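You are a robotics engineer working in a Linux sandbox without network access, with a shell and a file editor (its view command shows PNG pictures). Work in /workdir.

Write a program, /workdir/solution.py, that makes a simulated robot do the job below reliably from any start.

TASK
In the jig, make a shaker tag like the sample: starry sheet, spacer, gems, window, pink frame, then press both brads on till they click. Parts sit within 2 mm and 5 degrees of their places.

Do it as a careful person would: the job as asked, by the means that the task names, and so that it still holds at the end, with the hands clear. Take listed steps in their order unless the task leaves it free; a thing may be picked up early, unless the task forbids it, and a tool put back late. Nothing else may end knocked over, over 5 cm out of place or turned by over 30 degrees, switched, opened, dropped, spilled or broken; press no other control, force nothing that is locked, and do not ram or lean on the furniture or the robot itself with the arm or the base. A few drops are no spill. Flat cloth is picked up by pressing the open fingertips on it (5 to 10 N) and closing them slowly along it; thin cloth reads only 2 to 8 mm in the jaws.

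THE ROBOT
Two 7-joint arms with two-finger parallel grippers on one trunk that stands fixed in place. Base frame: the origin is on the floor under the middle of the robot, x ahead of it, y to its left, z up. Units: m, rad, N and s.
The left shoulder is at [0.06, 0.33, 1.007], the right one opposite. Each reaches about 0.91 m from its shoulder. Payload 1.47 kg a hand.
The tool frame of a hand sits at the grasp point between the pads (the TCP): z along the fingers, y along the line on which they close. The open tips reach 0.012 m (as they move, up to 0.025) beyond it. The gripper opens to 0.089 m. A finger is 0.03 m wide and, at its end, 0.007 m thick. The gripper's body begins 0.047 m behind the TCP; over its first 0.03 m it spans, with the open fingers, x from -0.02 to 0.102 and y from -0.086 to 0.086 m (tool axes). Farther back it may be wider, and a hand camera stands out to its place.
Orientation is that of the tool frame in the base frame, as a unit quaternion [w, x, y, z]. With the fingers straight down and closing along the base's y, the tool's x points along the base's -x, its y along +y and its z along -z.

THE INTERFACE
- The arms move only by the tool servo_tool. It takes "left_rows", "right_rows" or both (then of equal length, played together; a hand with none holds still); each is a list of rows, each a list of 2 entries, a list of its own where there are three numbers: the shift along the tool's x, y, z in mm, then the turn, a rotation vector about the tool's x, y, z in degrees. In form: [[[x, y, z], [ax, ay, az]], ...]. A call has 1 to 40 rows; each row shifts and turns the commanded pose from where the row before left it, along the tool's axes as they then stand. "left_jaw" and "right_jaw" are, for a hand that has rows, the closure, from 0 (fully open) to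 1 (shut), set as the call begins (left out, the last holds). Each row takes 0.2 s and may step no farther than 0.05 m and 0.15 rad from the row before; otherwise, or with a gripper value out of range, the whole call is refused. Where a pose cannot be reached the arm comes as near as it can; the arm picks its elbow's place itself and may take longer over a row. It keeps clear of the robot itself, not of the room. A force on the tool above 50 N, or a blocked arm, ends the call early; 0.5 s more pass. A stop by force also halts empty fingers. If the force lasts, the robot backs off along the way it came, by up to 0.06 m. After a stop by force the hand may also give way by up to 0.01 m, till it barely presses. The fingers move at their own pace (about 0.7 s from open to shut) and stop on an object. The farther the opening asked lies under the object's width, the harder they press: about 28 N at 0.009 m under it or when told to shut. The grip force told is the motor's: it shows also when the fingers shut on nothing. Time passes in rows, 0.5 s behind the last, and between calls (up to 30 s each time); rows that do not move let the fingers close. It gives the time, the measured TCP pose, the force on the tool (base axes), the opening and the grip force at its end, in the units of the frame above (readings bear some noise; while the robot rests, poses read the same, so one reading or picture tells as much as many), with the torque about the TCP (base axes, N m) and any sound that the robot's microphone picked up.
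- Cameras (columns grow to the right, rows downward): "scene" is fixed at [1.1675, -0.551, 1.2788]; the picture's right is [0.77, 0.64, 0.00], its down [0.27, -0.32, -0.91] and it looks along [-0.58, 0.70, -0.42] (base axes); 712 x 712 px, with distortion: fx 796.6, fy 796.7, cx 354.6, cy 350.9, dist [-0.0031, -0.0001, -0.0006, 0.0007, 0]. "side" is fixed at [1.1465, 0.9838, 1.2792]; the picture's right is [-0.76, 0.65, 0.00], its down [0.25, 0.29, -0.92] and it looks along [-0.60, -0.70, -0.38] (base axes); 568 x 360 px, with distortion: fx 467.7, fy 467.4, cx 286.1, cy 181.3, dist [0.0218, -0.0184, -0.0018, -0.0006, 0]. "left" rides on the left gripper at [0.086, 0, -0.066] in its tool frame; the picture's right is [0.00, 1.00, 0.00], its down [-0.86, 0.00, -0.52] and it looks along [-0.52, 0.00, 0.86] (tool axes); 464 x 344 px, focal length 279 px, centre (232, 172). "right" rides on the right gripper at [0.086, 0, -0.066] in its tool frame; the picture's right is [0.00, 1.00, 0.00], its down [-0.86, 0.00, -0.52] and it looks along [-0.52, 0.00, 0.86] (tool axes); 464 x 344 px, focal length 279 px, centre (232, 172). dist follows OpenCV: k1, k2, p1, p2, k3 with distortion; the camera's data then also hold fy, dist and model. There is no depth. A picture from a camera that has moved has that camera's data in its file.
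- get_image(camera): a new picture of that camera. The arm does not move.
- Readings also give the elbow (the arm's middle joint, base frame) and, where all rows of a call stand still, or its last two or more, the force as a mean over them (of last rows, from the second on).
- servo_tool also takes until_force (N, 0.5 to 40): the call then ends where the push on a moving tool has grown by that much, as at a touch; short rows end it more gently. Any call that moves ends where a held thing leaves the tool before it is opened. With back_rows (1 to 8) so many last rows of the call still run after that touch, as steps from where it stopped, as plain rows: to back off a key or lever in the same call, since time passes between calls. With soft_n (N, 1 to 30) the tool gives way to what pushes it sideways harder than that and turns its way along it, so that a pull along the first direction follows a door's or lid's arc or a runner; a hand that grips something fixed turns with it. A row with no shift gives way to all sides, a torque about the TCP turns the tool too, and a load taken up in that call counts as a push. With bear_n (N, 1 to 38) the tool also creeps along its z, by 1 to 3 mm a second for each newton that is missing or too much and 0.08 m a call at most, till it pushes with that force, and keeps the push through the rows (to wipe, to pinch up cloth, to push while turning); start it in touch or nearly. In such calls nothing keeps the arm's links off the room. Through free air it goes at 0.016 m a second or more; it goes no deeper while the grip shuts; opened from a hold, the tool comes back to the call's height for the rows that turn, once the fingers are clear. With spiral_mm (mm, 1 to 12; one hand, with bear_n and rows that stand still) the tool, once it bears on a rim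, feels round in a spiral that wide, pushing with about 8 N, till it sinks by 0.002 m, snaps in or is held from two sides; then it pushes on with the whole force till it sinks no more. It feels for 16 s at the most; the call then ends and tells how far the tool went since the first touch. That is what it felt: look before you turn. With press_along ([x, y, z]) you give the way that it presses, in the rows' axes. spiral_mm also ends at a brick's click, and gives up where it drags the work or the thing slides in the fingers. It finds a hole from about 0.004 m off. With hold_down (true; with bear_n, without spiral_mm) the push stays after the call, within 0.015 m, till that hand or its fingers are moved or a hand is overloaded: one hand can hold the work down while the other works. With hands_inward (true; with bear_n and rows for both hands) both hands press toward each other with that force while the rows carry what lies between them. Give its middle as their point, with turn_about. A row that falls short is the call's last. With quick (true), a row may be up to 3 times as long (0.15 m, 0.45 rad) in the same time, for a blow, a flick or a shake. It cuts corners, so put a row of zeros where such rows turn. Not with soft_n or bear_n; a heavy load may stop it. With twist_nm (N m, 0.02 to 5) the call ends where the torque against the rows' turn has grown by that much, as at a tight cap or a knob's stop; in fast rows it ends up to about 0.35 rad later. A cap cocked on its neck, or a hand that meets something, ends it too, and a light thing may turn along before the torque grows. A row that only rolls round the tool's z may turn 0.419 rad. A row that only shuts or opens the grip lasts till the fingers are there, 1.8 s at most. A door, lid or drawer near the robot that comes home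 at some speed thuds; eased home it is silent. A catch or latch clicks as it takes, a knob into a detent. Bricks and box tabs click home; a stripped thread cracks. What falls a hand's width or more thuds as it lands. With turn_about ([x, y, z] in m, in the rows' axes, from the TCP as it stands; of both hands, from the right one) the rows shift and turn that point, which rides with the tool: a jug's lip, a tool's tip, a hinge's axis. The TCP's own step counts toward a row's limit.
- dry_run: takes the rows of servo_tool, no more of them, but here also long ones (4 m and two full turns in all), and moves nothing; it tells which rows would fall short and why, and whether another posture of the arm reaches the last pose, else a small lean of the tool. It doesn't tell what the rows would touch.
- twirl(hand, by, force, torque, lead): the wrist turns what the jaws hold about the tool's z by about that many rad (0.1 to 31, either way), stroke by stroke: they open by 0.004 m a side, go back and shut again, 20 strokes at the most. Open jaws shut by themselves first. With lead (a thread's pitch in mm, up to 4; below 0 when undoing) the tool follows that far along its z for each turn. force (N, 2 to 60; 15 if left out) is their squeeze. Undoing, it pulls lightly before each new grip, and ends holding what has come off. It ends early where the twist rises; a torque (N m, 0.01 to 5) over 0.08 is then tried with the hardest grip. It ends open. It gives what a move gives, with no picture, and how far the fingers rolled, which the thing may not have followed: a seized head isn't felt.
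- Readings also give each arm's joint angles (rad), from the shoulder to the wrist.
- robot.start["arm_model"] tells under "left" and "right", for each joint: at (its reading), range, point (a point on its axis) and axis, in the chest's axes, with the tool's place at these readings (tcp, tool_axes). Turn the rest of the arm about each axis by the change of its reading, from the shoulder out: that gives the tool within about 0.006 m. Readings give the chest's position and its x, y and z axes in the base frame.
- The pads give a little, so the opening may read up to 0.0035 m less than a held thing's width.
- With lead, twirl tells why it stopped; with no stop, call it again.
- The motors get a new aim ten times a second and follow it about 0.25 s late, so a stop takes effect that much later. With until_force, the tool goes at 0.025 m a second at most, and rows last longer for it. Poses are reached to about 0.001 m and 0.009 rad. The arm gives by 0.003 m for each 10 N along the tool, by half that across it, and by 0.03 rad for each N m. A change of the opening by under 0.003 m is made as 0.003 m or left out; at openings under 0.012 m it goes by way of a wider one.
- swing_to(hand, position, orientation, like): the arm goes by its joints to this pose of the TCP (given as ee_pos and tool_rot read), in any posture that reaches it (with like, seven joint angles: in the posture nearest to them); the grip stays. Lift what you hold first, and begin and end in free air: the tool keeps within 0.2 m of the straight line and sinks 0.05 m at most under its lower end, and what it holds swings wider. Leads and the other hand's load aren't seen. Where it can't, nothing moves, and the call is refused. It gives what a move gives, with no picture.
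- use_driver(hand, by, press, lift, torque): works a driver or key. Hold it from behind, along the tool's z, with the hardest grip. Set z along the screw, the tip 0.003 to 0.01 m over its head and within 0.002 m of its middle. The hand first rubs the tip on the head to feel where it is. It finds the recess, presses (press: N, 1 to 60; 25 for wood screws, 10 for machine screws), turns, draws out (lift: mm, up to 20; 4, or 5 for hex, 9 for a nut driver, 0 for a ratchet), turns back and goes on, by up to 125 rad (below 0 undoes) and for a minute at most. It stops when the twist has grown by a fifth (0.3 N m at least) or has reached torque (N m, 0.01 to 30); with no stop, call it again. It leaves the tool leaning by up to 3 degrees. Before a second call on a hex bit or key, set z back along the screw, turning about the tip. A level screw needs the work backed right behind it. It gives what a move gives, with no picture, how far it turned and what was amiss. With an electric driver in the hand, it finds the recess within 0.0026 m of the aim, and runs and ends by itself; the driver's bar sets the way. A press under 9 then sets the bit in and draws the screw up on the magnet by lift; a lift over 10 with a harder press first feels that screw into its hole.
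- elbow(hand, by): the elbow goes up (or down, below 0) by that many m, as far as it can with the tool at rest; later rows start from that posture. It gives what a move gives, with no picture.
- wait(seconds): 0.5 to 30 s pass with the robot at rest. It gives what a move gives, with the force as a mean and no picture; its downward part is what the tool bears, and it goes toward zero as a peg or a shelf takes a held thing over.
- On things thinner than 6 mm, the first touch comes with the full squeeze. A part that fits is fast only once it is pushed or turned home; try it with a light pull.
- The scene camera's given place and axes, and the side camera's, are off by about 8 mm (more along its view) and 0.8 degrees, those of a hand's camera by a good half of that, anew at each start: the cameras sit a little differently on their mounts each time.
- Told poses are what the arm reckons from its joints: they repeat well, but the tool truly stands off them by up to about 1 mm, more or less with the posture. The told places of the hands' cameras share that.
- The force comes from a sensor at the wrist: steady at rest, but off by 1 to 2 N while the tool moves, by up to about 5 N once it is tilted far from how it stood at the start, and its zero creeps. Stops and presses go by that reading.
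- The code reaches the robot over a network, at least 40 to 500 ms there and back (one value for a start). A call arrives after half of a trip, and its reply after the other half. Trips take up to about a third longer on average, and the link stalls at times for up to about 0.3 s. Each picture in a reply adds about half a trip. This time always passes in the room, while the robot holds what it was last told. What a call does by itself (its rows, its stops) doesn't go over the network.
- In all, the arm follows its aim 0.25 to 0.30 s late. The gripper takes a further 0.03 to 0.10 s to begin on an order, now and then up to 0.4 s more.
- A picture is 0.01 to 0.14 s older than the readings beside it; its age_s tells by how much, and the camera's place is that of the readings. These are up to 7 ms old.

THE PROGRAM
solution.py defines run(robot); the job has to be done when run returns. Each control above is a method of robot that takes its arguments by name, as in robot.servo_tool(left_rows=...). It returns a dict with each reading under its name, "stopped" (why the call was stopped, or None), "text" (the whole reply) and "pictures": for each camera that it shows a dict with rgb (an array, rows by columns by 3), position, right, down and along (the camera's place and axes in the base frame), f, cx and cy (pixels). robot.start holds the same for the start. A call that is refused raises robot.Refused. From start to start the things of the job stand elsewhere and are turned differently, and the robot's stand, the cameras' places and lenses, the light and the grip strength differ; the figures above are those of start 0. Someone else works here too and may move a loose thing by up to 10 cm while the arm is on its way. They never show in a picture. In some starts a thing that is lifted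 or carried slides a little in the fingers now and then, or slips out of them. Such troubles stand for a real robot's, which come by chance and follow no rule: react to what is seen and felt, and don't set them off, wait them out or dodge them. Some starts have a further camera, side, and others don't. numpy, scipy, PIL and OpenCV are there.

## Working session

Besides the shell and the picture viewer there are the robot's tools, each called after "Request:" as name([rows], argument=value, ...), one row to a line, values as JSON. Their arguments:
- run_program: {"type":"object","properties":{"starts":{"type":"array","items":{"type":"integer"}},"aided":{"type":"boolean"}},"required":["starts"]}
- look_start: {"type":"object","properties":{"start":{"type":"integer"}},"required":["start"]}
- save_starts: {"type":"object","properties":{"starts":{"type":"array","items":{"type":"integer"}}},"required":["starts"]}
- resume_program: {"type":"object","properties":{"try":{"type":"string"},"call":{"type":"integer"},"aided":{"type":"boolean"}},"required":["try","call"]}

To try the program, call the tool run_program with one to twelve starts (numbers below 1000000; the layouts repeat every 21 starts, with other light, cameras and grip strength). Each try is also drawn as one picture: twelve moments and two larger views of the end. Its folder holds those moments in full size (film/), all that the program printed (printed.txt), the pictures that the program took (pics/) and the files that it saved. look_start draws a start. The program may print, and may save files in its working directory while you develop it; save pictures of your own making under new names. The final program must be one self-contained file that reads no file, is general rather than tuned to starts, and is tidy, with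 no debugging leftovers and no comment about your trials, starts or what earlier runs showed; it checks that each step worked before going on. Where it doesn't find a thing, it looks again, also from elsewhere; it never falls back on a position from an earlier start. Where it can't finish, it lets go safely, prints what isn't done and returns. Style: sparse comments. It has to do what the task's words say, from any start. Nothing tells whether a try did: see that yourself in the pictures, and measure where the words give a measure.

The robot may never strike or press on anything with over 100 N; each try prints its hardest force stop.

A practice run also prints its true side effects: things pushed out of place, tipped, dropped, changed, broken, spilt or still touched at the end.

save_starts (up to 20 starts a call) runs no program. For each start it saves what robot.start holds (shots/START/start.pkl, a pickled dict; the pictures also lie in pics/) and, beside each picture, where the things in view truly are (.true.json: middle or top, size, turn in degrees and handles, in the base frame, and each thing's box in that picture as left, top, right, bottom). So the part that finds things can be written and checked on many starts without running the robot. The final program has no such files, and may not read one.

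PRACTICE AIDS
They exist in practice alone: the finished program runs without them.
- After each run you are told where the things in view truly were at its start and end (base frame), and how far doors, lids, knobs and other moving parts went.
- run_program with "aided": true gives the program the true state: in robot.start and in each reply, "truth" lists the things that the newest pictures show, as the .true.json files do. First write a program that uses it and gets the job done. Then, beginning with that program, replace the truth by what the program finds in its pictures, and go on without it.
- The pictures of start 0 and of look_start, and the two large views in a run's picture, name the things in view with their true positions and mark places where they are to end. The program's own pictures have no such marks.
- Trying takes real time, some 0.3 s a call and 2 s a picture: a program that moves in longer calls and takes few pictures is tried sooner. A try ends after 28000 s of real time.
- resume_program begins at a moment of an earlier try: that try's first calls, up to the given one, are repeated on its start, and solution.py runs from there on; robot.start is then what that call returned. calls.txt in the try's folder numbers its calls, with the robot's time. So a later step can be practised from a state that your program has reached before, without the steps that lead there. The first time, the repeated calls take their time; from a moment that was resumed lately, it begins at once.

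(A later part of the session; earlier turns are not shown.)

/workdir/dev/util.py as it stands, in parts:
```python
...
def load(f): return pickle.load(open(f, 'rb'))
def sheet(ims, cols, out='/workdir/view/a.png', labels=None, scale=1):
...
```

```bash
cd /workdir/dev && cat p3_hand.py p4_job.py
```

```text
# ---------------------------------------------------------------- arms

STILL = [[0, 0, 0], [0, 0, 0]]


class Hand:
    def __init__(self, robot, side):
        self.robot, self.side = robot, side
        self.outward = 1 if side == "left" else -1
        joints = 1000 * np.array(robot.start["arm_model"][side]["point"])
        self.shoulder = joints[0] + 1000 * np.array(robot.start["chest position"])
        self.span = np.linalg.norm(joints[3] - joints[0]) + np.linalg.norm(joints[4] - joints[3])
        self.mount, self.white = CAMERA_MOUNT, None
        self.back = None
        self.bias = np.zeros(3)
        self.clicks = 0
        self.read(robot.start)

    def read(self, reply):
        w, x, y, z = reply[self.side + "_tool_rot"]
        self.at = frame(1000 * np.array(reply[self.side + "_ee_pos"]) + self.bias,
                        Rotation.from_quat([x, y, z, w]).as_matrix())
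        self.opening = 1000 * reply[self.side + "_opening"]
        self.squeeze = reply[self.side + "_grip_force"]
        self.force = np.array(reply[self.side + "_contact_force"])
        self.clicks += any(sound in line for line in reply["text"].splitlines() if line.startswith("heard")
                           for sound in ("snap", "click"))
        return reply

    def bearing(self, point):
        return np.degrees(np.arctan2(point[1] - self.shoulder[1], point[0] - self.shoulder[0]))

    def reaches(self, pose):
        axis = pose[:3, 2]
        to_flange = pose[:3, 3] - 247 * axis - self.shoulder
        along = to_flange @ axis
        across = np.linalg.norm(to_flange - along * axis) - 76
        return np.hypot(along, across) < self.span - 11

    def servo(self, rows, opening=None, **options):
        options[self.side + "_rows"] = rows
        if opening is not None:
            options[self.side + "_jaw"] = float(np.clip(1 - opening / FULL_OPEN, 0, 1))
        return self.read(self.robot.servo_tool(**options))

    def move(self, goal, opening=None, step=30.0, **options):
        """Goes straight to the goal; tells whether it got there without a stop."""
        start, way = self.at, goal[:3, 3] - self.at[:3, 3]
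        turn = difference(start, goal)[3:]
        count = int(np.clip(np.ceil(max(np.linalg.norm(way) / step, np.linalg.norm(turn) / 7)), 1, 40))
        rows = [[(nudged(start, np.r_[0, 0, 0, turn * k / count])[:3, :3].T @ way / count).tolist(),
                 (turn / count).tolist()] for k in range(count)]
        reply = self.servo(rows, opening, **options)
        return not reply["stopped"] and "out of reach" not in reply["text"]

    def rise(self, by, **options):
        return self.move(shifted(self.at, by * UP), **options)

    def grip(self, opening):
        self.servo([STILL] * 2, opening)

    def bear(self, force):
        """Pushes straight down, giving way sideways."""
        self.servo([STILL] * 10, bear_n=force, soft_n=2, press_along=(-self.at[2, :3]).tolist())

    def holds(self, part):
        return abs(self.opening - part.width + 0.5) < 1.7 and self.squeeze > 5

    def swing(self, goal):
        x, y, z, w = Rotation.from_matrix(goal[:3, :3]).as_quat()
        elbow_up = [-self.outward * np.radians(self.bearing(goal[:3, 3])), 0.4, 0, 1.5, 0, 0.8, 0]
        try:
            self.read(self.robot.swing_to(hand=self.side, position=((goal[:3, 3] - self.bias) / 1000).tolist(),
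                                          orientation=[w, x, y, z], like=elbow_up))
        except self.robot.Refused:
            return False
        return np.linalg.norm(self.at[:3, 3] - goal[:3, 3]) < 10

    def look(self):
        self.read(self.robot.wait(seconds=0.5))
        view = View(self, self.robot.get_image(camera=self.side)["pictures"][self.side])
        self.bias = self.bias + view.tool[:3, 3] - self.at[:3, 3]
        self.at = view.tool
        return view

    def viewpoint(self, point, distance, yaw, lean=31.0):
        """The tool pose that has the point in the middle of the picture."""
        camera = frame(rotation=attitude(yaw, lean)) @ self.mount
        return frame(point - distance * camera[:3, 2] - camera[:3, 3], attitude(yaw, lean))

# ---------------------------------------------------------------- grips

def tip_height(tool, opening):
    return carry(tool, [(x, 0, finger_length(opening)) for x in (-FINGER_HALF_WIDTH, FINGER_HALF_WIDTH)])[:, 2].min()


def fingertips(corner, lean, opening):
    """The tool pose that has the fingers' lowest edge at this point."""
    rotation = attitude(0, lean)
    return frame(corner - rotation @ (-FINGER_HALF_WIDTH, 0, finger_length(opening)), rotation)


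def grasp(part, lean, along=0.0):
    """The tool's pose in the part's frame."""
    rise = np.tan(np.radians(lean))
    behind = min(FINGER_HALF_WIDTH, 2.5 / max(rise, 0.01))
    low = -min(part.thickness + 3.5, 8) if isinstance(part, Layer) else 3.5 - behind * rise
    return fingertips(np.array([along - behind, 0, low]), lean, part.width)


def finger_clearance(tool, opening, obstacles):
    """The room between the open fingers' lower ends and points on the bench."""
    local = (obstacles - tool[:3, 3]) @ tool[:3, :3]
    beyond = [abs(local[:, 0]) - FINGER_HALF_WIDTH, abs(abs(local[:, 1]) - opening / 2 - 4.5) - 4.5,
              local[:, 2] - finger_length(opening)]
    return np.linalg.norm(np.maximum(beyond, 0), axis=0).min()


def distance(a, b):
    return np.linalg.norm(a[:2, 3] - b[:2, 3])


def desc(p): return np.r_[p[:3, 3], Rotation.from_matrix(p[:3, :3]).as_euler('xyz', degrees=True)]


Plan = collections.namedtuple("Plan", "hand pose grasp target")


# ---------------------------------------------------------------- the job

BENCH = 760.0
TABLE, TRAY, PEDESTAL, POST, CLEAR = -11.0, -7.0, 2.0, 25.0, 35.0  # heights over the tag back's face
LOOKOUTS = [(x, y) for x in (680, 560) for y in (270, -140, 70, -300, 430)]
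FEELERS = np.vstack([np.zeros((2, 2)), 1.1 * circle(6), 2.2 * circle(12)])


class Job:
    def __init__(self, robot):
        self.hands = [Hand(robot, side) for side in ("left", "right")]
        self.active = None
        self.level = BENCH + 10
        self.surveys = []
        self.places = {}
        self.obstacles = {}
        self.capped = []
        self.sample = None
        self.picked_at = None

    # Getting about

    def park(self, hand):
        hand.swing(frame((520, 520 * hand.outward, self.level + 210), attitude(20 * hand.outward, 15)))

    def above(self, tool, opening, height=CLEAR):
        """The pose, raised if the fingertips would be under that height."""
        return shifted(tool, max(self.level + height - tip_height(tool, opening), 0) * UP)

    def lift(self, hand, height=CLEAR):
        return hand.move(self.above(hand.at, hand.opening, height), step=10)

    def stand_down(self):
        if self.active:
            self.lift(self.active, CLEAR + 60)
            self.park(self.active)
        self.active = None

    def go(self, hand, goal, opening=None):
        goal = self.above(goal, opening or hand.opening)
        if hand is not self.active:
            self.stand_down()
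            self.active = hand
            hand.swing(self.above(goal, hand.opening, CLEAR + 70))
        elif tip_height(hand.at, hand.opening) < self.level + CLEAR - 3:
            self.lift(hand)
        if not hand.move(goal, opening):
            print("RESWING", desc(goal))
            self.lift(hand, CLEAR + 70)
            hand.swing(self.above(goal, hand.opening, CLEAR + 70))
            return hand.move(goal)
        return True

    def nearest_hand(self, point):
        return min(self.hands, key=lambda hand: np.linalg.norm(hand.shoulder - point))

    def look_at(self, point, distance, turn=0, leans=(31, 40, 50, 60, 70)):
        hand = self.nearest_hand(point)
        goals = [hand.viewpoint(point, distance, hand.bearing(point) / 2 + turn, lean) for lean in leans]
        self.go(hand, next((goal for goal in goals if hand.reaches(goal)), goals[-1]), FULL_OPEN)
        return hand.look()

    # Finding things

    def spot(self, view, part, leeway=1.0):
        """Poses of the loose parts of a kind in a picture."""
        if isinstance(part, Layer):
            pose, support = find_layer(view, part, self.level + (0 if part is BACK else PEDESTAL + part.thickness))
            print("spot", part.name, round(support, 2), desc(pose) if pose is not None else None)
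            return [pose] if support > 0.5 and -16 < pose[2, 3] - self.level < 45 else []
        found = sorted(find_rounds(view, part, self.level + TRAY, leeway), key=lambda result: -result[1])
        print("spot", part.name, [(desc(p)[:3], round(s, 2)) for p, s in found])
        taken = [point for point in self.capped] + (list(carry(self.sample, [(x, 0, 0) for x in range(-60, 61, 15)]))
                                                    if self.sample is not None else [])
        return [pose for pose, _ in found
                if all(np.linalg.norm(view.pixels(point) - view.pixels(pose[:3, 3] + 5 * UP)) > 12 * view.scale(point)
                       for point in taken)]

    def sightings(self, part):
        """Yields where a part may be: first from earlier pictures, then from new ones."""
        if part in self.places:
            yield self.places[part]
            for turn, reach in ((0, 200), (30, 300)):
                yield from self.spot(self.look_at(self.places[part][:3, 3], reach, turn), part)
        else:
            for view in self.surveys:
                yield from self.spot(view, part)
        for reach in (330, 220):
            for x, y in LOOKOUTS:
                self.surveys.append(self.look_at(np.array([x, y, self.level]), reach))
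                yield from self.spot(self.surveys[-1], part)

    def calibrate(self, hand, back):
        """Looks at the tag back from several sides, to place it and the camera exactly."""
        bearing, options = hand.bearing(back[:3, 3]), {}
        for yaw, lean, aside in itertools.product((heading(back), bearing - 35, bearing + 35),
                                                  (31, 10, 45, 55), (0, -45, 45)):
            goal = hand.viewpoint(back[:3, 3] + attitude(yaw, 0)[:, 1] * aside, 175, yaw, lean)
            if hand.reaches(self.above(goal, FULL_OPEN)) and (aside == 0 or yaw == heading(back)):
                options[yaw / 50, lean / 25, aside / 50] = goal
        chosen = list(options)[:1]
        while len(chosen) < min(7, len(options)):
            chosen.append(max(options, key=lambda key: np.linalg.norm(np.subtract(chosen, key), axis=1).min()))
        views = []
        for key in sorted(chosen):
            self.go(hand, options[key], FULL_OPEN)
            view = hand.look()
            views += [(view, pose) for pose in self.spot(view, BACK) if distance(pose, back) < 40]
        if len(views) >= 4:
            pose, error = calibrate(hand, views, frame(back[:3, 3], turned("z", heading(back))))
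            print("cal", hand.side, difference(CAMERA_MOUNT, hand.mount), desc(pose), error)
            if error < 0.7:
                hand.back, self.level = pose, pose[2, 3]
        return hand.back is not None

    def find_jig(self):
        for x, y in LOOKOUTS[1::-1]:
            self.surveys.append(self.look_at(np.array([x, y, self.level]), 330))
        for back in self.sightings(BACK):
            near = self.nearest_hand(back[:3, 3])
            if self.calibrate(near, back):
                break
        else:
            raise Stuck("the tag back was not found")
        for hand in self.hands:
            if hand is not near and not self.calibrate(hand, near.back):
                print("CALIBRATION FAILED")
        self.obstacles[BACK] = carry(near.back, [(*point, z) for point in polygon_edge(inset(-8))[0] for z in (0, 10)])

    def read_sample(self):
        """The gems in the sample's order, from the pointed end on."""
        back = next(hand.back for hand in self.hands if hand.back is not None)
        evidence = np.zeros((3, 3))
        for aside, turn in itertools.product((0, -150, 150), (0, 25, -25)):
            point = carry(back, (220, aside, 60)) if self.sample is None else self.sample[:3, 3]
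            view = self.look_at(point, 240 - aside / 10, turn, (60 + aside / 15, 70))
            pose = find_sample(view, self.level + 30)
            if pose is not None:
                self.sample = pose
                evidence += gem_evidence(view, pose)
                orders = sorted((evidence[range(3), order].sum(), order) for order in itertools.permutations(range(3)))
                print("sample", desc(pose), evidence.ravel())
                if orders[-1][0] - orders[-2][0] > 0.25:
                    return [GEMS[index] for index in orders[-1][1]]
        raise Stuck("the sample could not be read")

    def note_obstacles(self, view, part, pose):
        """Remembers what stands near the part."""
        for other in GEMS + [BRAD]:
            poses = [p for p, _ in find_rounds(view, other, self.level + TRAY, 1) if distance(p, pose) > 12]
            self.obstacles[other] = np.vstack([np.empty((0, 3))] + [carry(p, other.points[::4]) for p in poses])

    # Picking up

    def plan(self, part, pose, seat):
        """Chooses the hand and its attitude: upright if it reaches, with room for the fingers."""
        obstacles = np.vstack([points for kind, points in self.obstacles.items() if kind is not part or kind is BRAD])
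        flat, plans = isinstance(part, Layer), []
        for hand in (hand for hand in self.hands if hand.back is not None):
            target, bearing = hand.back @ frame(seat), hand.bearing(pose[:3, 3])
            if flat:
                ways = [(pose, along, 0.4 * abs(along)) for along in (0, -25, 25)]
            else:
                ways = [(frame(pose[:3, 3], turned("z", bearing + turn)), 0, 0.1 * abs(turn))
                        for turn in range(-90, 91, 10)]
                turn = hand.bearing(target[:3, 3]) - heading(target)
                target = nudged(target, np.r_[np.zeros(5), turn if part is BRAD else np.clip(turn, -20, 20)])
            for source, along, cost in ways:
                for lean in range(10 if flat else 0, 50, 3):
                    grip = grasp(part, lean, along)
                    if all(hand.reaches(shifted(end @ grip, up * UP)) for end in (source, target) for up in (0, 45)):
                        room = finger_clearance(source @ grip, part.gape, obstacles)
                        cost += lean + 15 * max(3 - room, 0) + np.linalg.norm(pose[:3, 3] - hand.shoulder) / 100
                        plans.append((cost, Plan(hand, source, grip, target)))
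                        break
        return min(plans, key=lambda entry: entry[0], default=(0, None))[1]

    def inspect(self, plan, part):
        """Measures the part from just above, ending with the fingers over it."""
        hand, hover, seen = plan.hand, plan.pose @ plan.grasp, []
        hover = self.above(hover, part.gape, max(CLEAR, plan.pose[2, 3] - self.level + 22))
        if isinstance(part, Layer):
            self.go(hand, hover, part.gape)
            return next(iter(self.spot(hand.look(), part)), None)
        pose = plan.pose
        for behind in (45, 0):
            self.go(hand, shifted(hover, np.r_[(pose - plan.pose)[:2, 3], 0] - behind * plan.pose[:3, 0]), part.gape)
            view = hand.look()
            found = self.spot(view, part, 10)
            if not found:
                return None
            sighted = min(found, key=lambda p: np.linalg.norm(view.pixels(p[:3, 3]) - view.pixels(pose[:3, 3])))
            seen.append((view, sighted))
            pose = frame(view.point(view.pixels(sighted[:3, 3])[0], pose[2, 3]))
            if behind:
                self.note_obstacles(view, part, pose)
        point, miss = triangulate(seen)
        size = np.mean([view.scale(sighted[:3, 3]) / view.scale(point) for view, sighted in seen])
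        print("triangulated", point, round(miss, 2), round(size, 2))
        return frame(point) if miss < 2 and abs(size - 1) < 0.13 and -15 < point[2] - self.level < 35 else None

    def locate(self, part, seat):
        """Finds the part and brings a hand over it; gives the plan for taking it."""
        for pose in self.sightings(part):
            for _ in range(4):
                plan = self.plan(part, pose, seat)
                pose = plan and self.inspect(plan, part)
                if pose is None:
                    break
                self.places[part] = pose
                better = self.plan(part, pose, seat)
                if better and better.hand is plan.hand:
                    change = difference(plan.pose @ plan.grasp, better.pose @ better.grasp)
                    if np.linalg.norm(change[:3]) < 12 and np.linalg.norm(change[3:]) < 7:
                        return better
        raise Stuck(f"the {part.name} was not found within reach")

    def pick(self, part, plan):
        """Grips and lifts the part; gives its pose in the tool's frame, or None."""
        hand, pose, goal = plan.hand, plan.pose, plan.pose @ plan.grasp
        hand.move(shifted(goal, (hand.at[2, 3] - goal[2, 3]) * UP))
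        hand.move(shifted(goal, 22 * UP), step=4, until_force=4)
        if isinstance(part, Layer):
            hand.move(goal, step=1.5, until_force=3)
            if tip_height(hand.at, part.width) > pose[2, 3] - 0.5:
                print("BLOCKED")
                return None
        else:
            depth = tip_height(goal, hand.opening) - pose[2, 3]
            touched = not hand.move(shifted(goal, -(depth + 3) * UP), step=1, until_force=3)
            floor = tip_height(hand.at, hand.opening) - pose[2, 3]
            print("floor", touched, round(floor, 2))
            if floor > 3.5:
                self.obstacles[len(self.obstacles)] = carry(goal, [(0, side * (part.gape / 2 + 4), 18) for side in (-1, 1)])
                return None
            if touched:
                pose, goal = (shifted(p, np.clip(floor, -2, 1) * UP) for p in (pose, goal))
            hand.move(shifted(goal, max(hand.at[2, 3] + 0.8 - goal[2, 3], 0) * UP))
        hand.grip(part.pinch)
        self.picked_at = hand.at
        hold = np.linalg.inv(hand.at) @ pose
        hold[1, 3] = 0
        if hand.holds(part):
            self.lift(hand, CLEAR + 5)
        return hold if hand.holds(part) else None

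    # Putting in place

    def review(self, hand, part, hold):
        """Measures anew how the part sits in the fingers."""
        view = hand.look()
        if not hand.holds(part):
            raise Slipped
        spread = (5, 2, 3, 3, 8, 3) if isinstance(part, Layer) else (4, 0.4, 0.1, 0.01, 0.01, 0.01)
        pose, support = max((fit(view, part, view.tool @ hold, spread, reach) for reach in (2, 6)),
                            key=lambda result: result[1])
        print("hold change", difference(view.tool @ hold, pose), round(support, 2))
        return np.linalg.inv(view.tool) @ pose if support > 0.35 else hold

    def bring(self, hand, part, hold, pose, **options):
        """Moves the held part to the pose; tells whether nothing stopped it."""
        arrived = hand.move(pose @ np.linalg.inv(hold), **options)
        if not hand.holds(part):
            raise Slipped
        return arrived

    def align(self, hand, part, hold, pose):
        for _ in range(4):
            self.bring(hand, part, hold, pose, step=8)
            hold = self.review(hand, part, hold)
            error = difference(pose, hand.at @ hold)
            print("align", error)
            if np.linalg.norm(error[:2]) + abs(error[5]) * isinstance(part, Layer) < 0.7 and abs(error[2]) < 1.2:
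                break
        return hold

    def thread(self, hand, part, hold, target):
        """Lowers a layer or brad over the posts, feeling around if it lands on their tips."""
        foot = part.thickness if isinstance(part, Layer) else 0
        tips = shifted(target, (hand.back[2, 3] + POST + foot - target[2, 3]) * UP)
        for offset in FEELERS:
            aside = np.r_[offset, 0]
            hold = self.align(hand, part, hold, shifted(tips, aside + 3 * UP))
            self.bring(hand, part, hold, shifted(tips, aside - 8 * UP), step=0.6, until_force=2.5)
            depth = tips[2, 3] - (hand.at @ hold)[2, 3]
            print("depth", offset, round(depth, 1))
            if depth > 2.4:
                break
            hand.rise(5, step=3)
        else:
            raise Stuck(f"the {part.name} would not go over the posts")
        for force in (4, 6):
            if tip_height(hand.at, part.width) > target[2, 3] - foot + 2.5:
                hand.rise(target[2, 3] - 1 - (hand.at @ hold)[2, 3], step=1, until_force=force)
        print("down", difference(target, hand.at @ hold))

    def sink(self, hand, part, hold, target):
        """Lowers a gem into its well until the fingertips touch the spacer."""
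        rim = target[2, 3] + SPACER.thickness
        for _ in range(4):
            hover = shifted(target, (rim + 2.5 - tip_height(target @ np.linalg.inv(hold), part.width)) * UP)
            hold = self.align(hand, part, hold, hover)
            self.bring(hand, part, hold, shifted(hover, -5 * UP), step=0.7, until_force=2.5)
            print("down", difference(target, hand.at @ hold))
            if distance(target, hand.at @ hold) < 0.8:
                break

    def deliver(self, part, plan, hold):
        hand, target = plan.hand, plan.target
        hold = self.review(hand, part, hold)
        over = self.above(target @ np.linalg.inv(hold), part.width, CLEAR + 5) @ hold
        if isinstance(part, Round):
            across = hand.back[:3, 1]
            self.bring(hand, part, hold, shifted(over, 60 * across * np.sign(across @ (hand.at - over)[:3, 3])))
        self.bring(hand, part, hold, over)
        hold = self.review(hand, part, hold)
        (self.sink if part in GEMS else self.thread)(hand, part, hold, target)
        hand.grip(part.width + 7)
        self.lift(hand, CLEAR + 10)

    def seated(self, hand, part, seat):
        """Looks whether the part lies in its place."""
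        target = hand.back @ frame(seat)
        spread = (5, 5, 5, 3, 3, 3) if isinstance(part, Layer) else (3, 3, 0.3, 0.01, 0.01, 0.01)
        if part is BRAD:
            target = shifted(target, 1.5 * UP)
        for turn in (None, 20, -20):
            view = hand.look() if turn is None else self.look_at(target[:3, 3], 170, turn)
            pose, support = fit(view, part, target, spread, 3)
            error = difference(target, pose)
            print("RESULT", part.name, error, round(support, 2))
            if support > 0.45 and np.linalg.norm(error[:2]) < (4 if part in GEMS else 2.5) \
                    and abs(error[2]) < 2.5 and slope(pose) < 2.5:
                return True
        return False

    def install(self, part, seat):
        for _ in range(6):
            plan = self.locate(part, seat)
            hand = plan.hand
            print("PUT", part.name, hand.side, desc(plan.pose), "lean", round(180 - slope(plan.grasp)))
            if isinstance(part, Layer):
                self.obstacles[part] = carry(plan.pose, part.points)
            hold = self.pick(part, plan)
            if hold is None:
                print("PICK FAILED")
                hand.grip(part.gape)
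                continue
            try:
                self.deliver(part, plan, hold)
            except Slipped:
                print("SLIPPED")
                self.places[part] = frame(np.r_[hand.at[:2, 3], plan.pose[2, 3]], turned("z", heading(hand.at)))
                hand.grip(part.gape)
                self.lift(hand, CLEAR + 10)
                if distance(hand.at @ hold, plan.target) > 20:
                    continue
            self.places[part] = plan.target
            if self.seated(hand, part, seat):
                del self.places[part]
                return
        raise Stuck(f"the {part.name} could not be put in its place")

    def press(self, seat):
        """Pushes on a brad's head with the shut fingertips until it clicks."""
        options = []
        for hand in (hand for hand in self.hands if hand.back is not None):
            head = carry(hand.back, np.add(seat, (0, 0, BRAD.thickness + 2)))
            for lean in (0, *range(8, 50, 2)):
                tips = fingertips(np.array([-0.5 if lean else -FINGER_HALF_WIDTH, 0, 0]), lean, 0)
                tool = frame(head, turned("z", hand.bearing(head))) @ tips
                if all(hand.reaches(shifted(tool, up * UP)) for up in (-35, 25)):
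                    options.append((lean + np.linalg.norm(head - hand.shoulder) / 100, hand, tool))
        _, hand, tool = min(options, key=lambda option: option[0])
        print("PRESS", hand.side, round(180 - slope(tool)))
        for _ in range(3):
            clicks = hand.clicks
            self.go(hand, shifted(tool, 20 * UP), 0)
            hand.move(shifted(tool, 5 * UP), step=5)
            hand.look()
            hand.move(shifted(tool, -5 * UP), step=1, until_force=3)
            print("touch", hand.at[2, 3] - tool[2, 3])
            for force in (15, 25, 32, 38):
                hand.bear(force)
                print("bear", force, hand.at[:3, 3] - tool[:3, 3])
                if hand.clicks > clicks:
                    break
            hand.bear(2)
            hand.rise(25, step=8)
            if hand.clicks > clicks:
                self.capped.append(carry(hand.back, np.add(seat, (0, 0, 6))))
                return
        raise Stuck("a brad did not click")

    def do(self):
        for hand in self.hands:
            self.park(hand)
        self.find_jig()
        gems = self.read_sample()
        for part in (STARRY, SPACER, WINDOW, FRAME):
            for pose in [pose for view in self.surveys for pose in self.spot(view, part)][:1]:
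                self.obstacles[part] = carry(pose, part.points)
        height = 0
        for part in (STARRY, SPACER, WINDOW, FRAME):
            height += part.thickness
            self.install(part, (0, 0, height))
            if part is SPACER:
                for gem, x in zip(gems, (WELL_X, 0, -WELL_X)):
                    self.install(gem, (x, 0, STARRY.thickness))
        for x in (HOLE_X, -HOLE_X):
            clicks = sum(hand.clicks for hand in self.hands)
            self.install(BRAD, (x, 0, height))
            if sum(hand.clicks for hand in self.hands) == clicks:
                self.press((x, 0, height))

    def let_go(self):
        hand = self.active
        if hand and hand.squeeze > 5 and hand.opening > 5:
            self.go(hand, self.picked_at)
            hand.move(self.picked_at, step=1.5, until_force=3)
            hand.grip(hand.opening + 10)
        self.stand_down()


def run(robot):
    job = Job(robot)
    try:
        job.do()
        print("Done: the tag is assembled and both brads clicked.")
    except (Stuck, robot.Refused) as trouble:
        print(f"Not done: {trouble}.")
    job.let_go()
```

```bash
cd /workdir/dev && cat hook.py build.sh lg.sh summ.py util.py offline.py; head -c 1500 layouts.py; ls ../runs | head -80
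```

```text
import pickle as _pk, time as _tm
class _Spy:
    def __init__(s, robot):
        s._r, s.start, s.Refused = robot, robot.start, robot.Refused
        s.f = open('log.txt', 'w'); s.n = 0; s.pics = []
    def __getattr__(s, name):
        def call(**kw):
            s.n += 1
            try:
                r = getattr(s._r, name)(**kw)
            except s.Refused as e:
                print(s.n, name, 'REFUSED', e, file=s.f, flush=True); raise
            if name == 'get_image':
                p = dict(r['pictures'][kw['camera']]); p.update(side=kw['camera'], truth=r.get('truth'), opening=s.last[kw['camera'] + '_opening'] if kw['camera'] in ('left', 'right') else 0)
                _pk.dump(p, open(f'v{s.n:03d}.pkl', 'wb'))
                print(s.n, 'IMG', kw['camera'], file=s.f, flush=True)
                return r
            s.last = r
            if name in ('dry_run',): return r
            side = kw.get('hand') or ('left' if 'left_rows' in kw else 'right' if 'right_rows' in kw else None)
            extra = [l[:170].replace('the force on the tool changed by as much as was asked; the commanded pose now lies on the row', 'FORCE|').split('|')[0] for l in r['text'].split('\n') if not l.startswith(('left_', 'right_', 'chest', 'time_s', 'head')) and 'joints allow' not in l]
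            if side or extra:
                side = side or 'left'
                o = {k: v for k, v in kw.items() if not k.endswith('_rows') and k not in ('hand', 'position', 'orientation', 'like')}
                o = {k.replace(side + '_', ''): (round(v, 2) if isinstance(v, float) else v) for k, v in o.items()}
                print(s.n, name[:5], side[0], 't%.0f' % r['time_s'], ' '.join('%.1f' % (1000 * v) for v in r[side + '_ee_pos']), 'F', r[side + '_contact_force'], 'o%.1f' % (1000 * r[side + '_opening']), 'g%.0f' % r[side + '_grip_force'], 'q', ' '.join('%.1f' % v for v in r[side + '_joint angles']), o or '', *extra, file=s.f, flush=True)
            return r
        return call
_run = run
def run(robot):
    global print
    spy = _Spy(robot)
    import builtins
    def print(*a, **k):
        if 'file' in k: return builtins.print(*a, **k)
        builtins.print('   >>', *a, file=spy.f, flush=True)
        if a and str(a[0]).startswith(('Done', 'Not done')): builtins.print(*a)
    np.set_printoptions(precision=2, suppress=True, linewidth=200)
    _run(spy)
#!/bin/bash
cd /workdir; cat dev/p1_head.py dev/p2_vision.py dev/p3_hand.py dev/p4_job.py $( [ "$1" = final ] || echo dev/hook.py ) > solution.py; python -m py_compile solution.py; rm -rf __pycache__
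#!/bin/bash
# lg.sh run from to : condensed log between call numbers
awk -v a=${2:-0} -v b=${3:-99999} '{ if ($1 ~ /^[0-9]+$/) n=$1; if (n>=a && n<=b) print }' /workdir/runs/$1/log.txt | sed -E 's/np\.float64//g; s/array//g; s/ q [-0-9. ]+/ /; s/head pan[^]]*]//; s/ +/ /g; s/stopped in row/row/; s/\((left|right) hand\)//' | cut -c1-${W:-170}
import sys, re, glob
import numpy as np
def nums(s): return [float(x) for x in re.findall(r'-?\d+\.?\d*(?:e-?\d+)?', s.replace('float64', ''))]
f1 = lambda v: ' '.join('%.1f' % x for x in v)
for d in sorted(glob.glob(f'/workdir/runs/{sys.argv[1]}*')):
    if len(sys.argv) > 2 and d.split('start')[-1] not in sys.argv[2:]: continue
    print('==', d.split('/')[-1]); line = ''; n = 0; first = True
    for l in open(d + '/log.txt'):
        if l[0].isdigit():
            n = int(l.split()[0])
            if 'heard' in l: line += ' [%s@%d]' % (re.search(r'heard: (\w+)', l).group(1), n)
            for k in ('out of reach', 'blocked', 'REFUSED', 'left the', 'slipped'):
                if k in l: line += f' [{k}@{n}]'
            continue
        l = l.strip()[3:]
        w = l.split()
        if not w: continue
        if w[0] in ('PUT', 'PRESS'):
            print(line); first = True
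            line = f'{n} ' + (l[4:10] + ' ' + l.split('[')[0].split()[-1][0] + ' L' + w[-1] if w[0] == 'PUT' else l)
        elif w[0] == 'cal': line += ' cal' + w[1][0] + ' ' + f1(nums(l)[6:9] + nums(l)[11:12]) + ' e%.2f' % nums(l)[-1]
        elif w[0] == 'sample': line += ' S'
        elif w[0] == 'floor': line += ' fl' + w[1][0] + w[2]
        elif w[0] == 'hold':
            v = nums(l)
            if first or max(map(abs, v[:6])) > 0.9 or v[6] < 0.3: line += f' h{n}(' + f1(v[:3] + (v[3:6] if max(map(abs, v[3:6])) > 0.9 else [])) + ' s%.2f)' % v[6]
            first = False
        elif w[0] == 'depth': line += ' d' + w[-1]
        elif w[0] == 'down': line += ' dn(' + f1(nums(l)[:3]) + ')'
        elif w[0] == 'RESULT': v = nums(l); line += ' R(' + f1(v[:3]) + ' s%.2f)' % v[6]
        elif w[0] == 'touch': line += ' t%.1f' % float(w[1])
        elif w[0] == 'bear': line += f' b{w[1]}:%.1f' % nums(l)[3]
        elif w[0].isupper() or w[0] in ('Done:', 'Not'): line += f' !{n} ' + l[:50]
    print(line)
import cv2, numpy as np, pickle, glob, os
def load(f): return pickle.load(open(f, 'rb'))
def sheet(ims, cols, out='/workdir/view/a.png', labels=None, scale=1):
    ims = [np.ascontiguousarray(i[:, :, ::-1] if i.ndim == 3 else cv2.cvtColor(i, cv2.COLOR_GRAY2BGR)).astype(np.uint8) for i in ims]
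    if scale != 1: ims = [cv2.resize(i, None, fx=scale, fy=scale, interpolation=cv2.INTER_AREA if scale < 1 else cv2.INTER_CUBIC) for i in ims]
    h, w = max(i.shape[0] for i in ims), max(i.shape[1] for i in ims)
    ims = [cv2.copyMakeBorder(i, 0, h - i.shape[0], 0, w - i.shape[1], 0) for i in ims]
    for k, i in enumerate(ims):
        if labels: cv2.putText(i, str(labels[k]), (4, 16), 0, 0.55, (0, 255, 255), 2)
    while len(ims) % cols: ims.append(np.zeros_like(ims[0]))
    cv2.imwrite(out, np.vstack([np.hstack(ims[r:r + cols]) for r in range(0, len(ims), cols)]))
def views(run): return sorted(glob.glob(f'/workdir/runs/{run}/v*.pkl'))
import sys; sys.path.insert(0, '/workdir/dev')
from util import *
exec(''.join(open(f'/workdir/dev/{n}.py').read() for n in ('p1_head', 'p2_vision')))
np.set_printoptions(precision=2, suppress=True, linewidth=220)
class H:
    def __init__(s): s.mount, s.white = CAMERA_MOUNT, None
def desc(p): return np.r_[p[:3, 3], Rotation.from_matrix(p[:3, :3]).as_euler('xyz', degrees=True)]
def overlay(view, items, k=2):
    im = cv2.resize(view.rgb, None, fx=k, fy=k, interpolation=cv2.INTER_CUBIC).clip(0, 255).astype(np.uint8)
    for part, pose in items:
        P, _ = part.edges(view, pose)
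        for u in view.pixels(carry(pose, P)): cv2.circle(im, tuple(np.round((u + 0.5) * k - 0.5).astype(int).tolist()), 1, (0, 255, 0), -1)
    return im
import json, glob, numpy as np
LAY = {}
for f in glob.glob('/workdir/shots/*/pics/*.true.json'):
    i = int(f.split('/')[3]) % 21
    for t in json.load(open(f))['things']:
        d = LAY.setdefault(i, {})
        if t['name'] == 'brass brad': d.setdefault('brads', set()).add(tuple(t['centre']))
        else: d[t['name']] = t
if __name__ == '__main__':
    def stretch(sg, p, yaw, pitch):
        z = np.array([np.sin(pitch)*np.cos(yaw), np.sin(pitch)*np.sin(yaw), -np.cos(pitch)])
        corner = np.array([-np.cos(pitch)*np.cos(yaw), -np.cos(pitch)*np.sin(yaw), -np.sin(pitch)])*0.015+z*0.022
        d = np.array(p) - corner - 0.247*z - [0.06, 0.33*sg, 1.007]; al = d@z
        return np.hypot(np.sqrt(d@d-al*al)-0.076, al)
    def need(sg, pts):
        for pd in range(0, 65, 5):
            if all(stretch(sg, [p[0], p[1], z], np.arctan2(p[1]-0.33*sg, p[0]-0.06) if y is None else y, np.radians(pd)) < 0.638 for p, y in pts for z in (0.77, 0.82)): return pd
        return 99
    for i in range(21):
        d = LAY[i]
        if 'tag back' not in d: print(i, 'no jig'); continue
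        b = np.array(d['tag back']['centre']) - [0.011, 0, 0]; o = []
        for n in ['starry sheet', 'clear window', 'thick spacer', 'front frame']:
            y = np.radians(d[n]['yaw']+90); c = np.array(d[n]['centre'])
            o.append([min(need(sg, [(c+off*np.array([np.cos(y), np.sin(y), 0]), y), (b+[off, 0, 0], 0)]) for sg in (1, -1)) for off in (0, -0.03)])
        g = [[need(sg, [(d[n]['centr003_start23
004_start1
005_start1
006_start1
007_start1
008_start1
009_start0
009_start11
009_start14
009_start18
009_start2
009_start20
009_start33
009_start5
009_start7
009_start8
010_start1
011_start1
012_start1
013_start1
014_start1
015_start0
015_start2
015_start5
015_start8
```

View /workdir/start0/pics/000_scene.png

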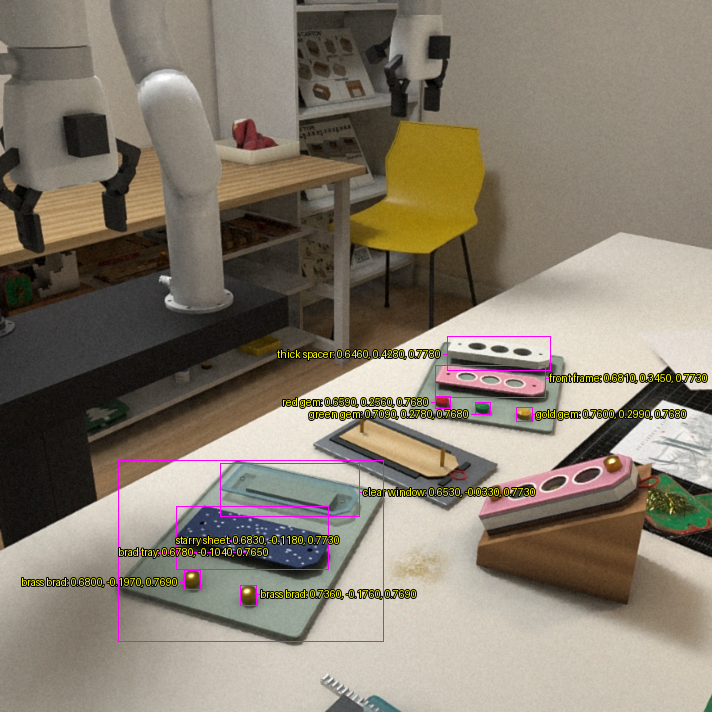

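```bash
cd /workdir/dev && python summ.py 015; ls ../runs/015_start8 | grep -v '^v' ; ./lg.sh 015_start8 0 60; nproc; free -g
```

```text
== 015_start0
 call 691.3 119.5 770.4 -0.1 e0.19 calr 690.9 118.2 769.1 -0.4 e0.57 S
72 starry r L22 h79(-0.2 -2.2 -0.3 s0.57) d-1.1 h90(-0.0 0.2 0.5 -1.0 -0.6 -0.1 s0.48) d-0.0 h95(0.1 -0.1 -1.0 s0.56) d-0.9 d-1.4 d1.4 h110(-0.0 0.1 -0.0 -0.3 -1.1 -0.1 s0.58) d1.8 h124(-0.0 -0.1 0.1 0.8 -0.9 -0.0 s0.53) d1.3 d-1.2 d-0.7 [out of reach@149] d-0.8 [out of reach@154] h156(-0.0 0.0 0.0 -0.6 -1.1 -0.0 s0.51) [out of reach@157] [out of reach@160] h162(-0.0 -0.3 0.5 1.1 0.8 0.2 s0.50) [out of reach@163] h165(0.0 -0.0 0.2 1.1 0.2 -0.1 s0.50) d7.3 dn(-2.9 -1.5 2.8) R(-2.3 -0.5 1.5 s0.71) [out of reach@172]
177 spacer l L10 h184(0.1 0.0 0.3 s0.61) d8.8 dn(-0.3 -0.1 -0.1) R(0.2 -0.3 0.5 s0.96)
203 red ge l L0 flT2.45 h211(-0.0 -0.1 -0.0 s0.89) dn(0.6 -0.1 9.2) R(1.4 -0.7 0.0 s0.53)
229 gold g l L0 flT2.4 h237(0.0 -0.2 -0.0 s0.72) dn(0.2 0.3 9.2) R(1.4 0.2 -0.0 s0.58)
255 green  l L0 flT1.76 h263(0.2 -0.1 -0.0 s0.72) dn(-0.4 0.1 8.6) R(-2.7 1.5 -0.0 s0.47)
278 window l L10 h285(-0.4 0.1 -0.1 -1.3 -0.2 -0.1 s0.73) d8.3 dn(0.5 -0.1 3.2) R(0.3 -0.1 0.9 s0.99)
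299 pink f l L10 h306(-0.2 -0.0 -0.1 s0.67) d6.9 dn(-0.0 -0.4 3.1) R(-0.0 -0.2 0.9 s0.98)
326 brad r r L30 flT-2.15 h334(0.0 0.0 0.0 s0.00) h338(-0.8 -0.6 -0.0 s0.14) h341(-0.8 -0.7 -0.0 s0.22) d-2.1 h346(-0.5 -0.6 -0.0 s0.22) h349(-1.0 -0.4 -0.0 s0.17) h352(-0.7 -0.5 -0.0 s0.14) d-2.3 h357(-0.8 -0.5 -0.0 s0.08) d-2.2 h362(-0.7 -0.6 -0.0 s0.17) d-2.1 d2.8 dn(-0.3 1.4 4.2) R(-0.8 -0.2 0.0 s0.72)
374 PRESS left 8 t0.9 b15:0.6 [snap@384] b25:-1.1
401 brad r r L6 flT2.31 h409(-0.2 -1.4 -0.0 s0.36) d-0.3 d-0.3 d-0.5 d-0.7 d-0.5 d-0.6 d4.1 dn(-1.1 -1.0 2.9) R(-0.9 -1.9 0.2 s0.69)
468 PRESS left 0 t0.8 b15:0.6 b25:0.4 [snap@479] b32:-0.7 !481 Done: the tag is assembled and both brads clicked.
== 015_start2
 call 739.6 170.7 770.1 0.1 e0.22 calr 740.9 170.1 769.8 0.1 e0.23 S
66 starry l L19 h73(0.2 -0.5 -0.2 s0.65) h79(-0.0 -0.2 0.5 1.9 0.0 0.1 s0.58) d7.2 dn(-0.2 -0.2 1.1) R(-0.2 -0.0 -0.0 s0.81)
88 spacer l L10 h95(0.0 -0.6 -0.1 s0.68) d8.7 dn(-0.2 0.1 -0.1) R(-0.6 0.0 0.5 s0.98)
123 red ge l L6 flT-1.58 h131(-0.4 -0.6 -0.0 s0.75) dn(-0.0 0.4 9.6) R(-1.8 0.9 -0.0 s0.44) R(0.6 0.4 0.1 s1.00) !308 Not done: the gold gem was not found within reach.
== 015_start5
 call 689.6 168.4 770.2 0.1 e0.20 calr 689.5 168.3 770.5 -0.1 e0.22 S
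105 starry r L31 h112(0.4 0.1 -0.6 s0.58) h115(0.0 -0.3 0.5 1.4 0.4 0.2 s0.53) d7.7 dn(-1.1 0.5 1.8) R(-0.6 -0.1 0.9 s0.68)
130 spacer l L10 h137(-0.2 -0.2 -0.1 s0.70) d8.0 dn(0.6 0.3 0.2) R(0.3 0.5 0.6 s0.95)
159 red ge l L0 flT2.7 h167(-0.1 -0.1 -0.0 s0.72) dn(0.5 0.5 9.2) R(0.7 -0.3 0.0 s0.47)
185 gold g l L0 flT0.18 h193(0.8 -0.4 -0.0 s0.42) dn(-0.2 0.5 9.3) R(-2.6 0.8 -0.1 s0.39) R(0.7 -0.0 0.2 s0.94)
214 green  l L0 flT1.16 !219 PICK FAILED
233 green  l L0 flT1.8 h241(0.5 -0.1 -0.0 s0.81) dn(0.3 -0.1 8.9) R(0.0 -0.2 -0.0 s0.56)
256 window l L10 h263(0.3 -0.2 -0.0 s0.79) h266(0.0 -0.1 -0.1 1.0 -0.0 0.0 s0.77) d8.7 dn(-0.5 -0.4 2.8) R(-0.5 -0.5 1.1 s0.99)
280 pink f l L10 h287(-0.2 -0.2 -0.3 s0.75) d7.0 dn(-0.6 -0.4 3.0) R(-0.5 -0.3 1.1 s0.98)
307 brad l l L30 flF-3.2 h315(0.6 -0.1 -0.0 s0.58) d1.3 d0.9 d1.2 d1.0 d1.0 d-1.9 d1.2 d1.1 d-3.4 d-0.3 d-1.0 d-1.0 d-3.5 d-3.2 d-3.6 d-3.1 d-3.5 d-1.2 d-1.3 d-2.0 !461 Not done: the brad would not go over the posts.
== 015_start8
 calr 740.3 -31.8 770.9 -0.0 e0.19 call 741.2 -30.4 770.2 -0.0 e0.19 S
69 starry r L10 h76(0.1 -0.1 -0.3 s0.65) d8.7 dn(-0.8 0.8 1.7) R(-0.7 0.6 1.0 s0.77)
94 spacer l L19 h101(-0.0 -0.1 -0.1 s0.56) d6.5 dn(0.2 -0.5 0.3) R(0.1 -0.1 0.8 s0.93)
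129 red ge r L18 flT-0.94 h137(-0.2 -0.1 -0.0 s0.86) dn(-0.0 -0.1 11.5) R(-0.1 0.6 0.1 s0.72)
197 gold g l L15 flF-3.75 h205(1.3 -0.4 -0.0 s0.28) h209(-2.1 -0.0 -0.0 s0.36) dn(0.5 -0.4 12.7) R(0.8 -0.1 -0.1 s0.78)
223 green  l L9 flT0.92 h231(0.4 -0.4 -0.0 s0.44) dn(0.5 -0.3 11.6) R(-0.8 -0.2 0.2 s0.67)
249 window r L10 h256(-0.5 -0.1 -0.3 s0.75) d9.0 dn(0.5 0.2 2.5) R(0.7 0.3 0.9 s0.89)
273 pink f l L19 h280(0.2 -0.0 -0.0 s0.68) d6.3 dn(0.1 -0.0 3.7) R(0.1 0.1 1.5 s0.98)
303 brad r r L24 flF-3.68 h311(1.0 -0.0 -0.0 s0.56) d0.6 d0.4 d0.6 d0.5 [snap@342] [left the@342] !342 SLIPPED R(-0.4 0.4 0.0 s0.78)
358 brad r r L0 flT2.79 h366(0.7 0.1 0.0 s0.50) d1.1 d1.1 d0.7 d1.1 d1.0 d5.5 dn(-0.7 0.5 1.1) R(-1.0 0.2 0.3 s0.75)
411 PRESS right 0 t0.7 b15:0.3 [snap@418] b25:-0.8 !420 Done: the tag is assembled and both brads clicked.
calls.txt
film
film.png
log.txt
pics
printed.txt
solution.py
1 swing l t4 519.4 520.3 979.9 F [-0.1, -0.5, -0.6] o88.8 g0 
2 swing r t7 519.7 -520.4 980.0 F [0.2, -0.3, 0.3] o88.8 g0 
3 swing r t9 641.3 -145.2 998.3 F [0.2, 0.0, 0.1] o88.8 g0 
4 servo r t9 641.6 -146.1 997.9 F [0.6, -0.4, 0.2] o88.8 g0 {'jaw': 0.0}
6 IMG right
7 servo r t12 641.7 -146.2 997.9 F [0.5, -0.4, 0.1] o88.8 g0 
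8 swing r t13 518.3 -520.6 979.1 F [0.0, -0.4, -0.2] o88.8 g0 
9 swing l t15 641.1 273.5 997.9 F [-0.8, -1.5, -0.5] o88.8 g0 
10 servo l t17 641.1 270.2 998.5 F [-0.6, -1.3, -0.3] o88.8 g0 {'jaw': 0.0}
12 IMG left
 >> spot tag back 1.0 [739.9 -25.73 767.53 0.65 0.68 -0.1 ]
13 servo l t19 641.1 270.4 998.6 F [-0.6, -1.3, -0.4] o88.8 g0 
14 swing l t21 520.3 519.0 979.8 F [-0.3, -0.5, -0.2] o88.8 g0 
15 swing r t25 674.5 -13.2 893.1 F [0.9, -0.5, 0.2] o88.8 g0 
16 servo r t27 675.2 -11.9 824.3 F [0.7, -0.7, 0.4] o88.8 g0 {'jaw': 0.0}
18 IMG right
 >> spot tag back 0.98 [744.04 -27.06 768.12 0.26 0.42 -0.1 ]
19 servo r t30 729.3 -69.9 850.8 F [0.2, -0.2, -0.1] o88.8 g0 {'jaw': 0.0}
21 IMG right
 >> spot tag back 0.94 [740.74 -26.8 767.49 0.17 0.21 -0.32]
22 servo r t34 699.9 -26.1 841.1 F [0.3, -0.3, -0.1] o88.8 g0 {'jaw': 0.0}
24 IMG right
 >> spot tag back 1.0 [741.65 -26.65 767.27 0.67 0.31 -0.13]
25 servo r t36 673.6 20.0 822.9 F [0.5, -0.2, 0.0] o88.8 g0 {'jaw': 0.0}
27 IMG right
 >> spot tag back 0.84 [743.24 -26.78 767.74 0.07 0.52 -0.09]
28 servo r t39 672.6 -68.1 824.0 F [0.3, -0.3, 0.0] o88.8 g0 {'jaw': 0.0}
30 IMG right
 >> spot tag back 0.91 [743.14 -26.87 768.44 0.44 0.75 0.04]
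31 servo r t43 733.7 -33.7 850.3 F [-0.1, 0.0, 0.2] o88.8 g0 {'jaw': 0.0}
33 IMG right
 >> spot tag back 0.98 [735.85 -29.1 767.04 -0.54 0.25 -0.22]
34 servo r t47 705.7 -80.5 823.7 F [-0.2, 0.0, 0.0] o88.8 g0 {'jaw': 0.0}
36 IMG right
 >> spot tag back 0.98 [737.16 -26.4 767.46 0.34 0.57 0.05]
 >> cal right [ 4.37 3.17 -3.64 0.54 0.25 -0.13] [740.33 -31.8 770.89 0. -0. -0.04] 0.19383203170760838
37 servo r t51 706.2 -80.0 884.9 F [-0.1, -0.4, 0.0] o88.8 g0 
38 swing r t53 518.6 -520.2 981.0 F [-0.2, -0.1, -0.3] o88.8 g0 
39 swing l t56 720.5 4.1 893.3 F [-0.1, -1.3, -0.3] o88.8 g0 
40 servo l t58 721.9 2.8 844.6 F [-0.3, -1.2, -0.4] o88.8 g0 {'jaw': 0.0}
42 IMG left
 >> spot tag back 1.0 [740.07 -32.22 766.9 -0.45 -0.12 -0.23]
43 servo l t60 709.4 26.5 825.0 F [-1.2, -2.4, -0.8] o88.8 g0 {'jaw': 0.0}
45 IMG left
 >> spot tag back 0.98 [740.88 -33.13 767.68 -1.5 0.07 -0.34]
46 servo l t64 728.5 14.3 853.9 F [-0.1, -0.6, 0.0] o88.8 g0 {'jaw': 0.0}
48 IMG left
 >> spot tag back 0.89 [740.82 -31.98 767. -0.05 -0.7 0.05]
49 servo l t68 700.4 -32.3 843.6 F [-0.6, -1.5, -0.7] o88.8 g0 {'jaw': 0.0}
51 IMG left
 >> spot tag back 1.0 [742.24 -32.25 766.92 -0.15 -0.72 -0.14]
52 servo l t70 673.3 13.6 824.8 F [-1.4, -2.0, -1.1] o88.8 g0 {'jaw': 0.0}
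54 IMG left
 >> spot tag back 0.86 [743.35 -32.03 767.97 -0.47 -0.48 -0.43]
55 servo l t73 672.7 -75.8 824.8 F [-1.5, -2.5, -0.8] o88.8 g0 {'jaw': 0.0}
57 IMG left
 >> spot tag back 0.86 [744. -32.37 767.37 -0.04 -0.4 -0.32]
58 servo l t76 673.3 -39.6 824.9 F [-1.4, -2.2, -1.1] o88.8 g0 {'jaw': 0.0}
60 IMG left
 >> spot tag back 0.99 [743.98 -31.87 767.88 -0.29 -0.21 -0.32]
 >> cal left [-0.38 -0.89 -3.54 -0.63 -0.44 -0.17] [741.24 -30.4 770.24 -0. 0. -0.01] 0.1881655899944595
2
               total        used        free      shared  buff/cache   available
Mem:               3           0           3           0           0           3
Swap:              0           0           0
```

```bash
cd /workdir/dev && cat > t2.py <<'E'
from offline import *
run='015_start8'
ns=[int(a) for a in sys.argv[2:]]
ims=[load(f'/workdir/runs/{sys.argv[1]}/v{n:03d}.pkl')['rgb'] for n in ns]
sheet(ims,3,labels=ns)
E
ls ../runs/015_start8/v*.pkl | sed 's/.*v//;s/.pkl//' | tr '\n' ' '; python t2.py 015_start8 18 69 76 82 129 137 303 311 318
```

```text
006 012 018 021 024 027 030 033 036 042 045 048 051 054 057 060 066 069 076 079 082 088 094 101 104 107 110 113 120 126 129 137 141 144 149 155 158 161 164 167 170 173 179 185 188 191 194 197 205 209 212 217 220 223 231 235 238 243 249 256 259 262 267 273 280 283 286 289 294 300 303 311 315 318 321 326 331 336 341 346 349 352 355 358 366 370 373 376 381 386 389 394 399 404 411 415 
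```

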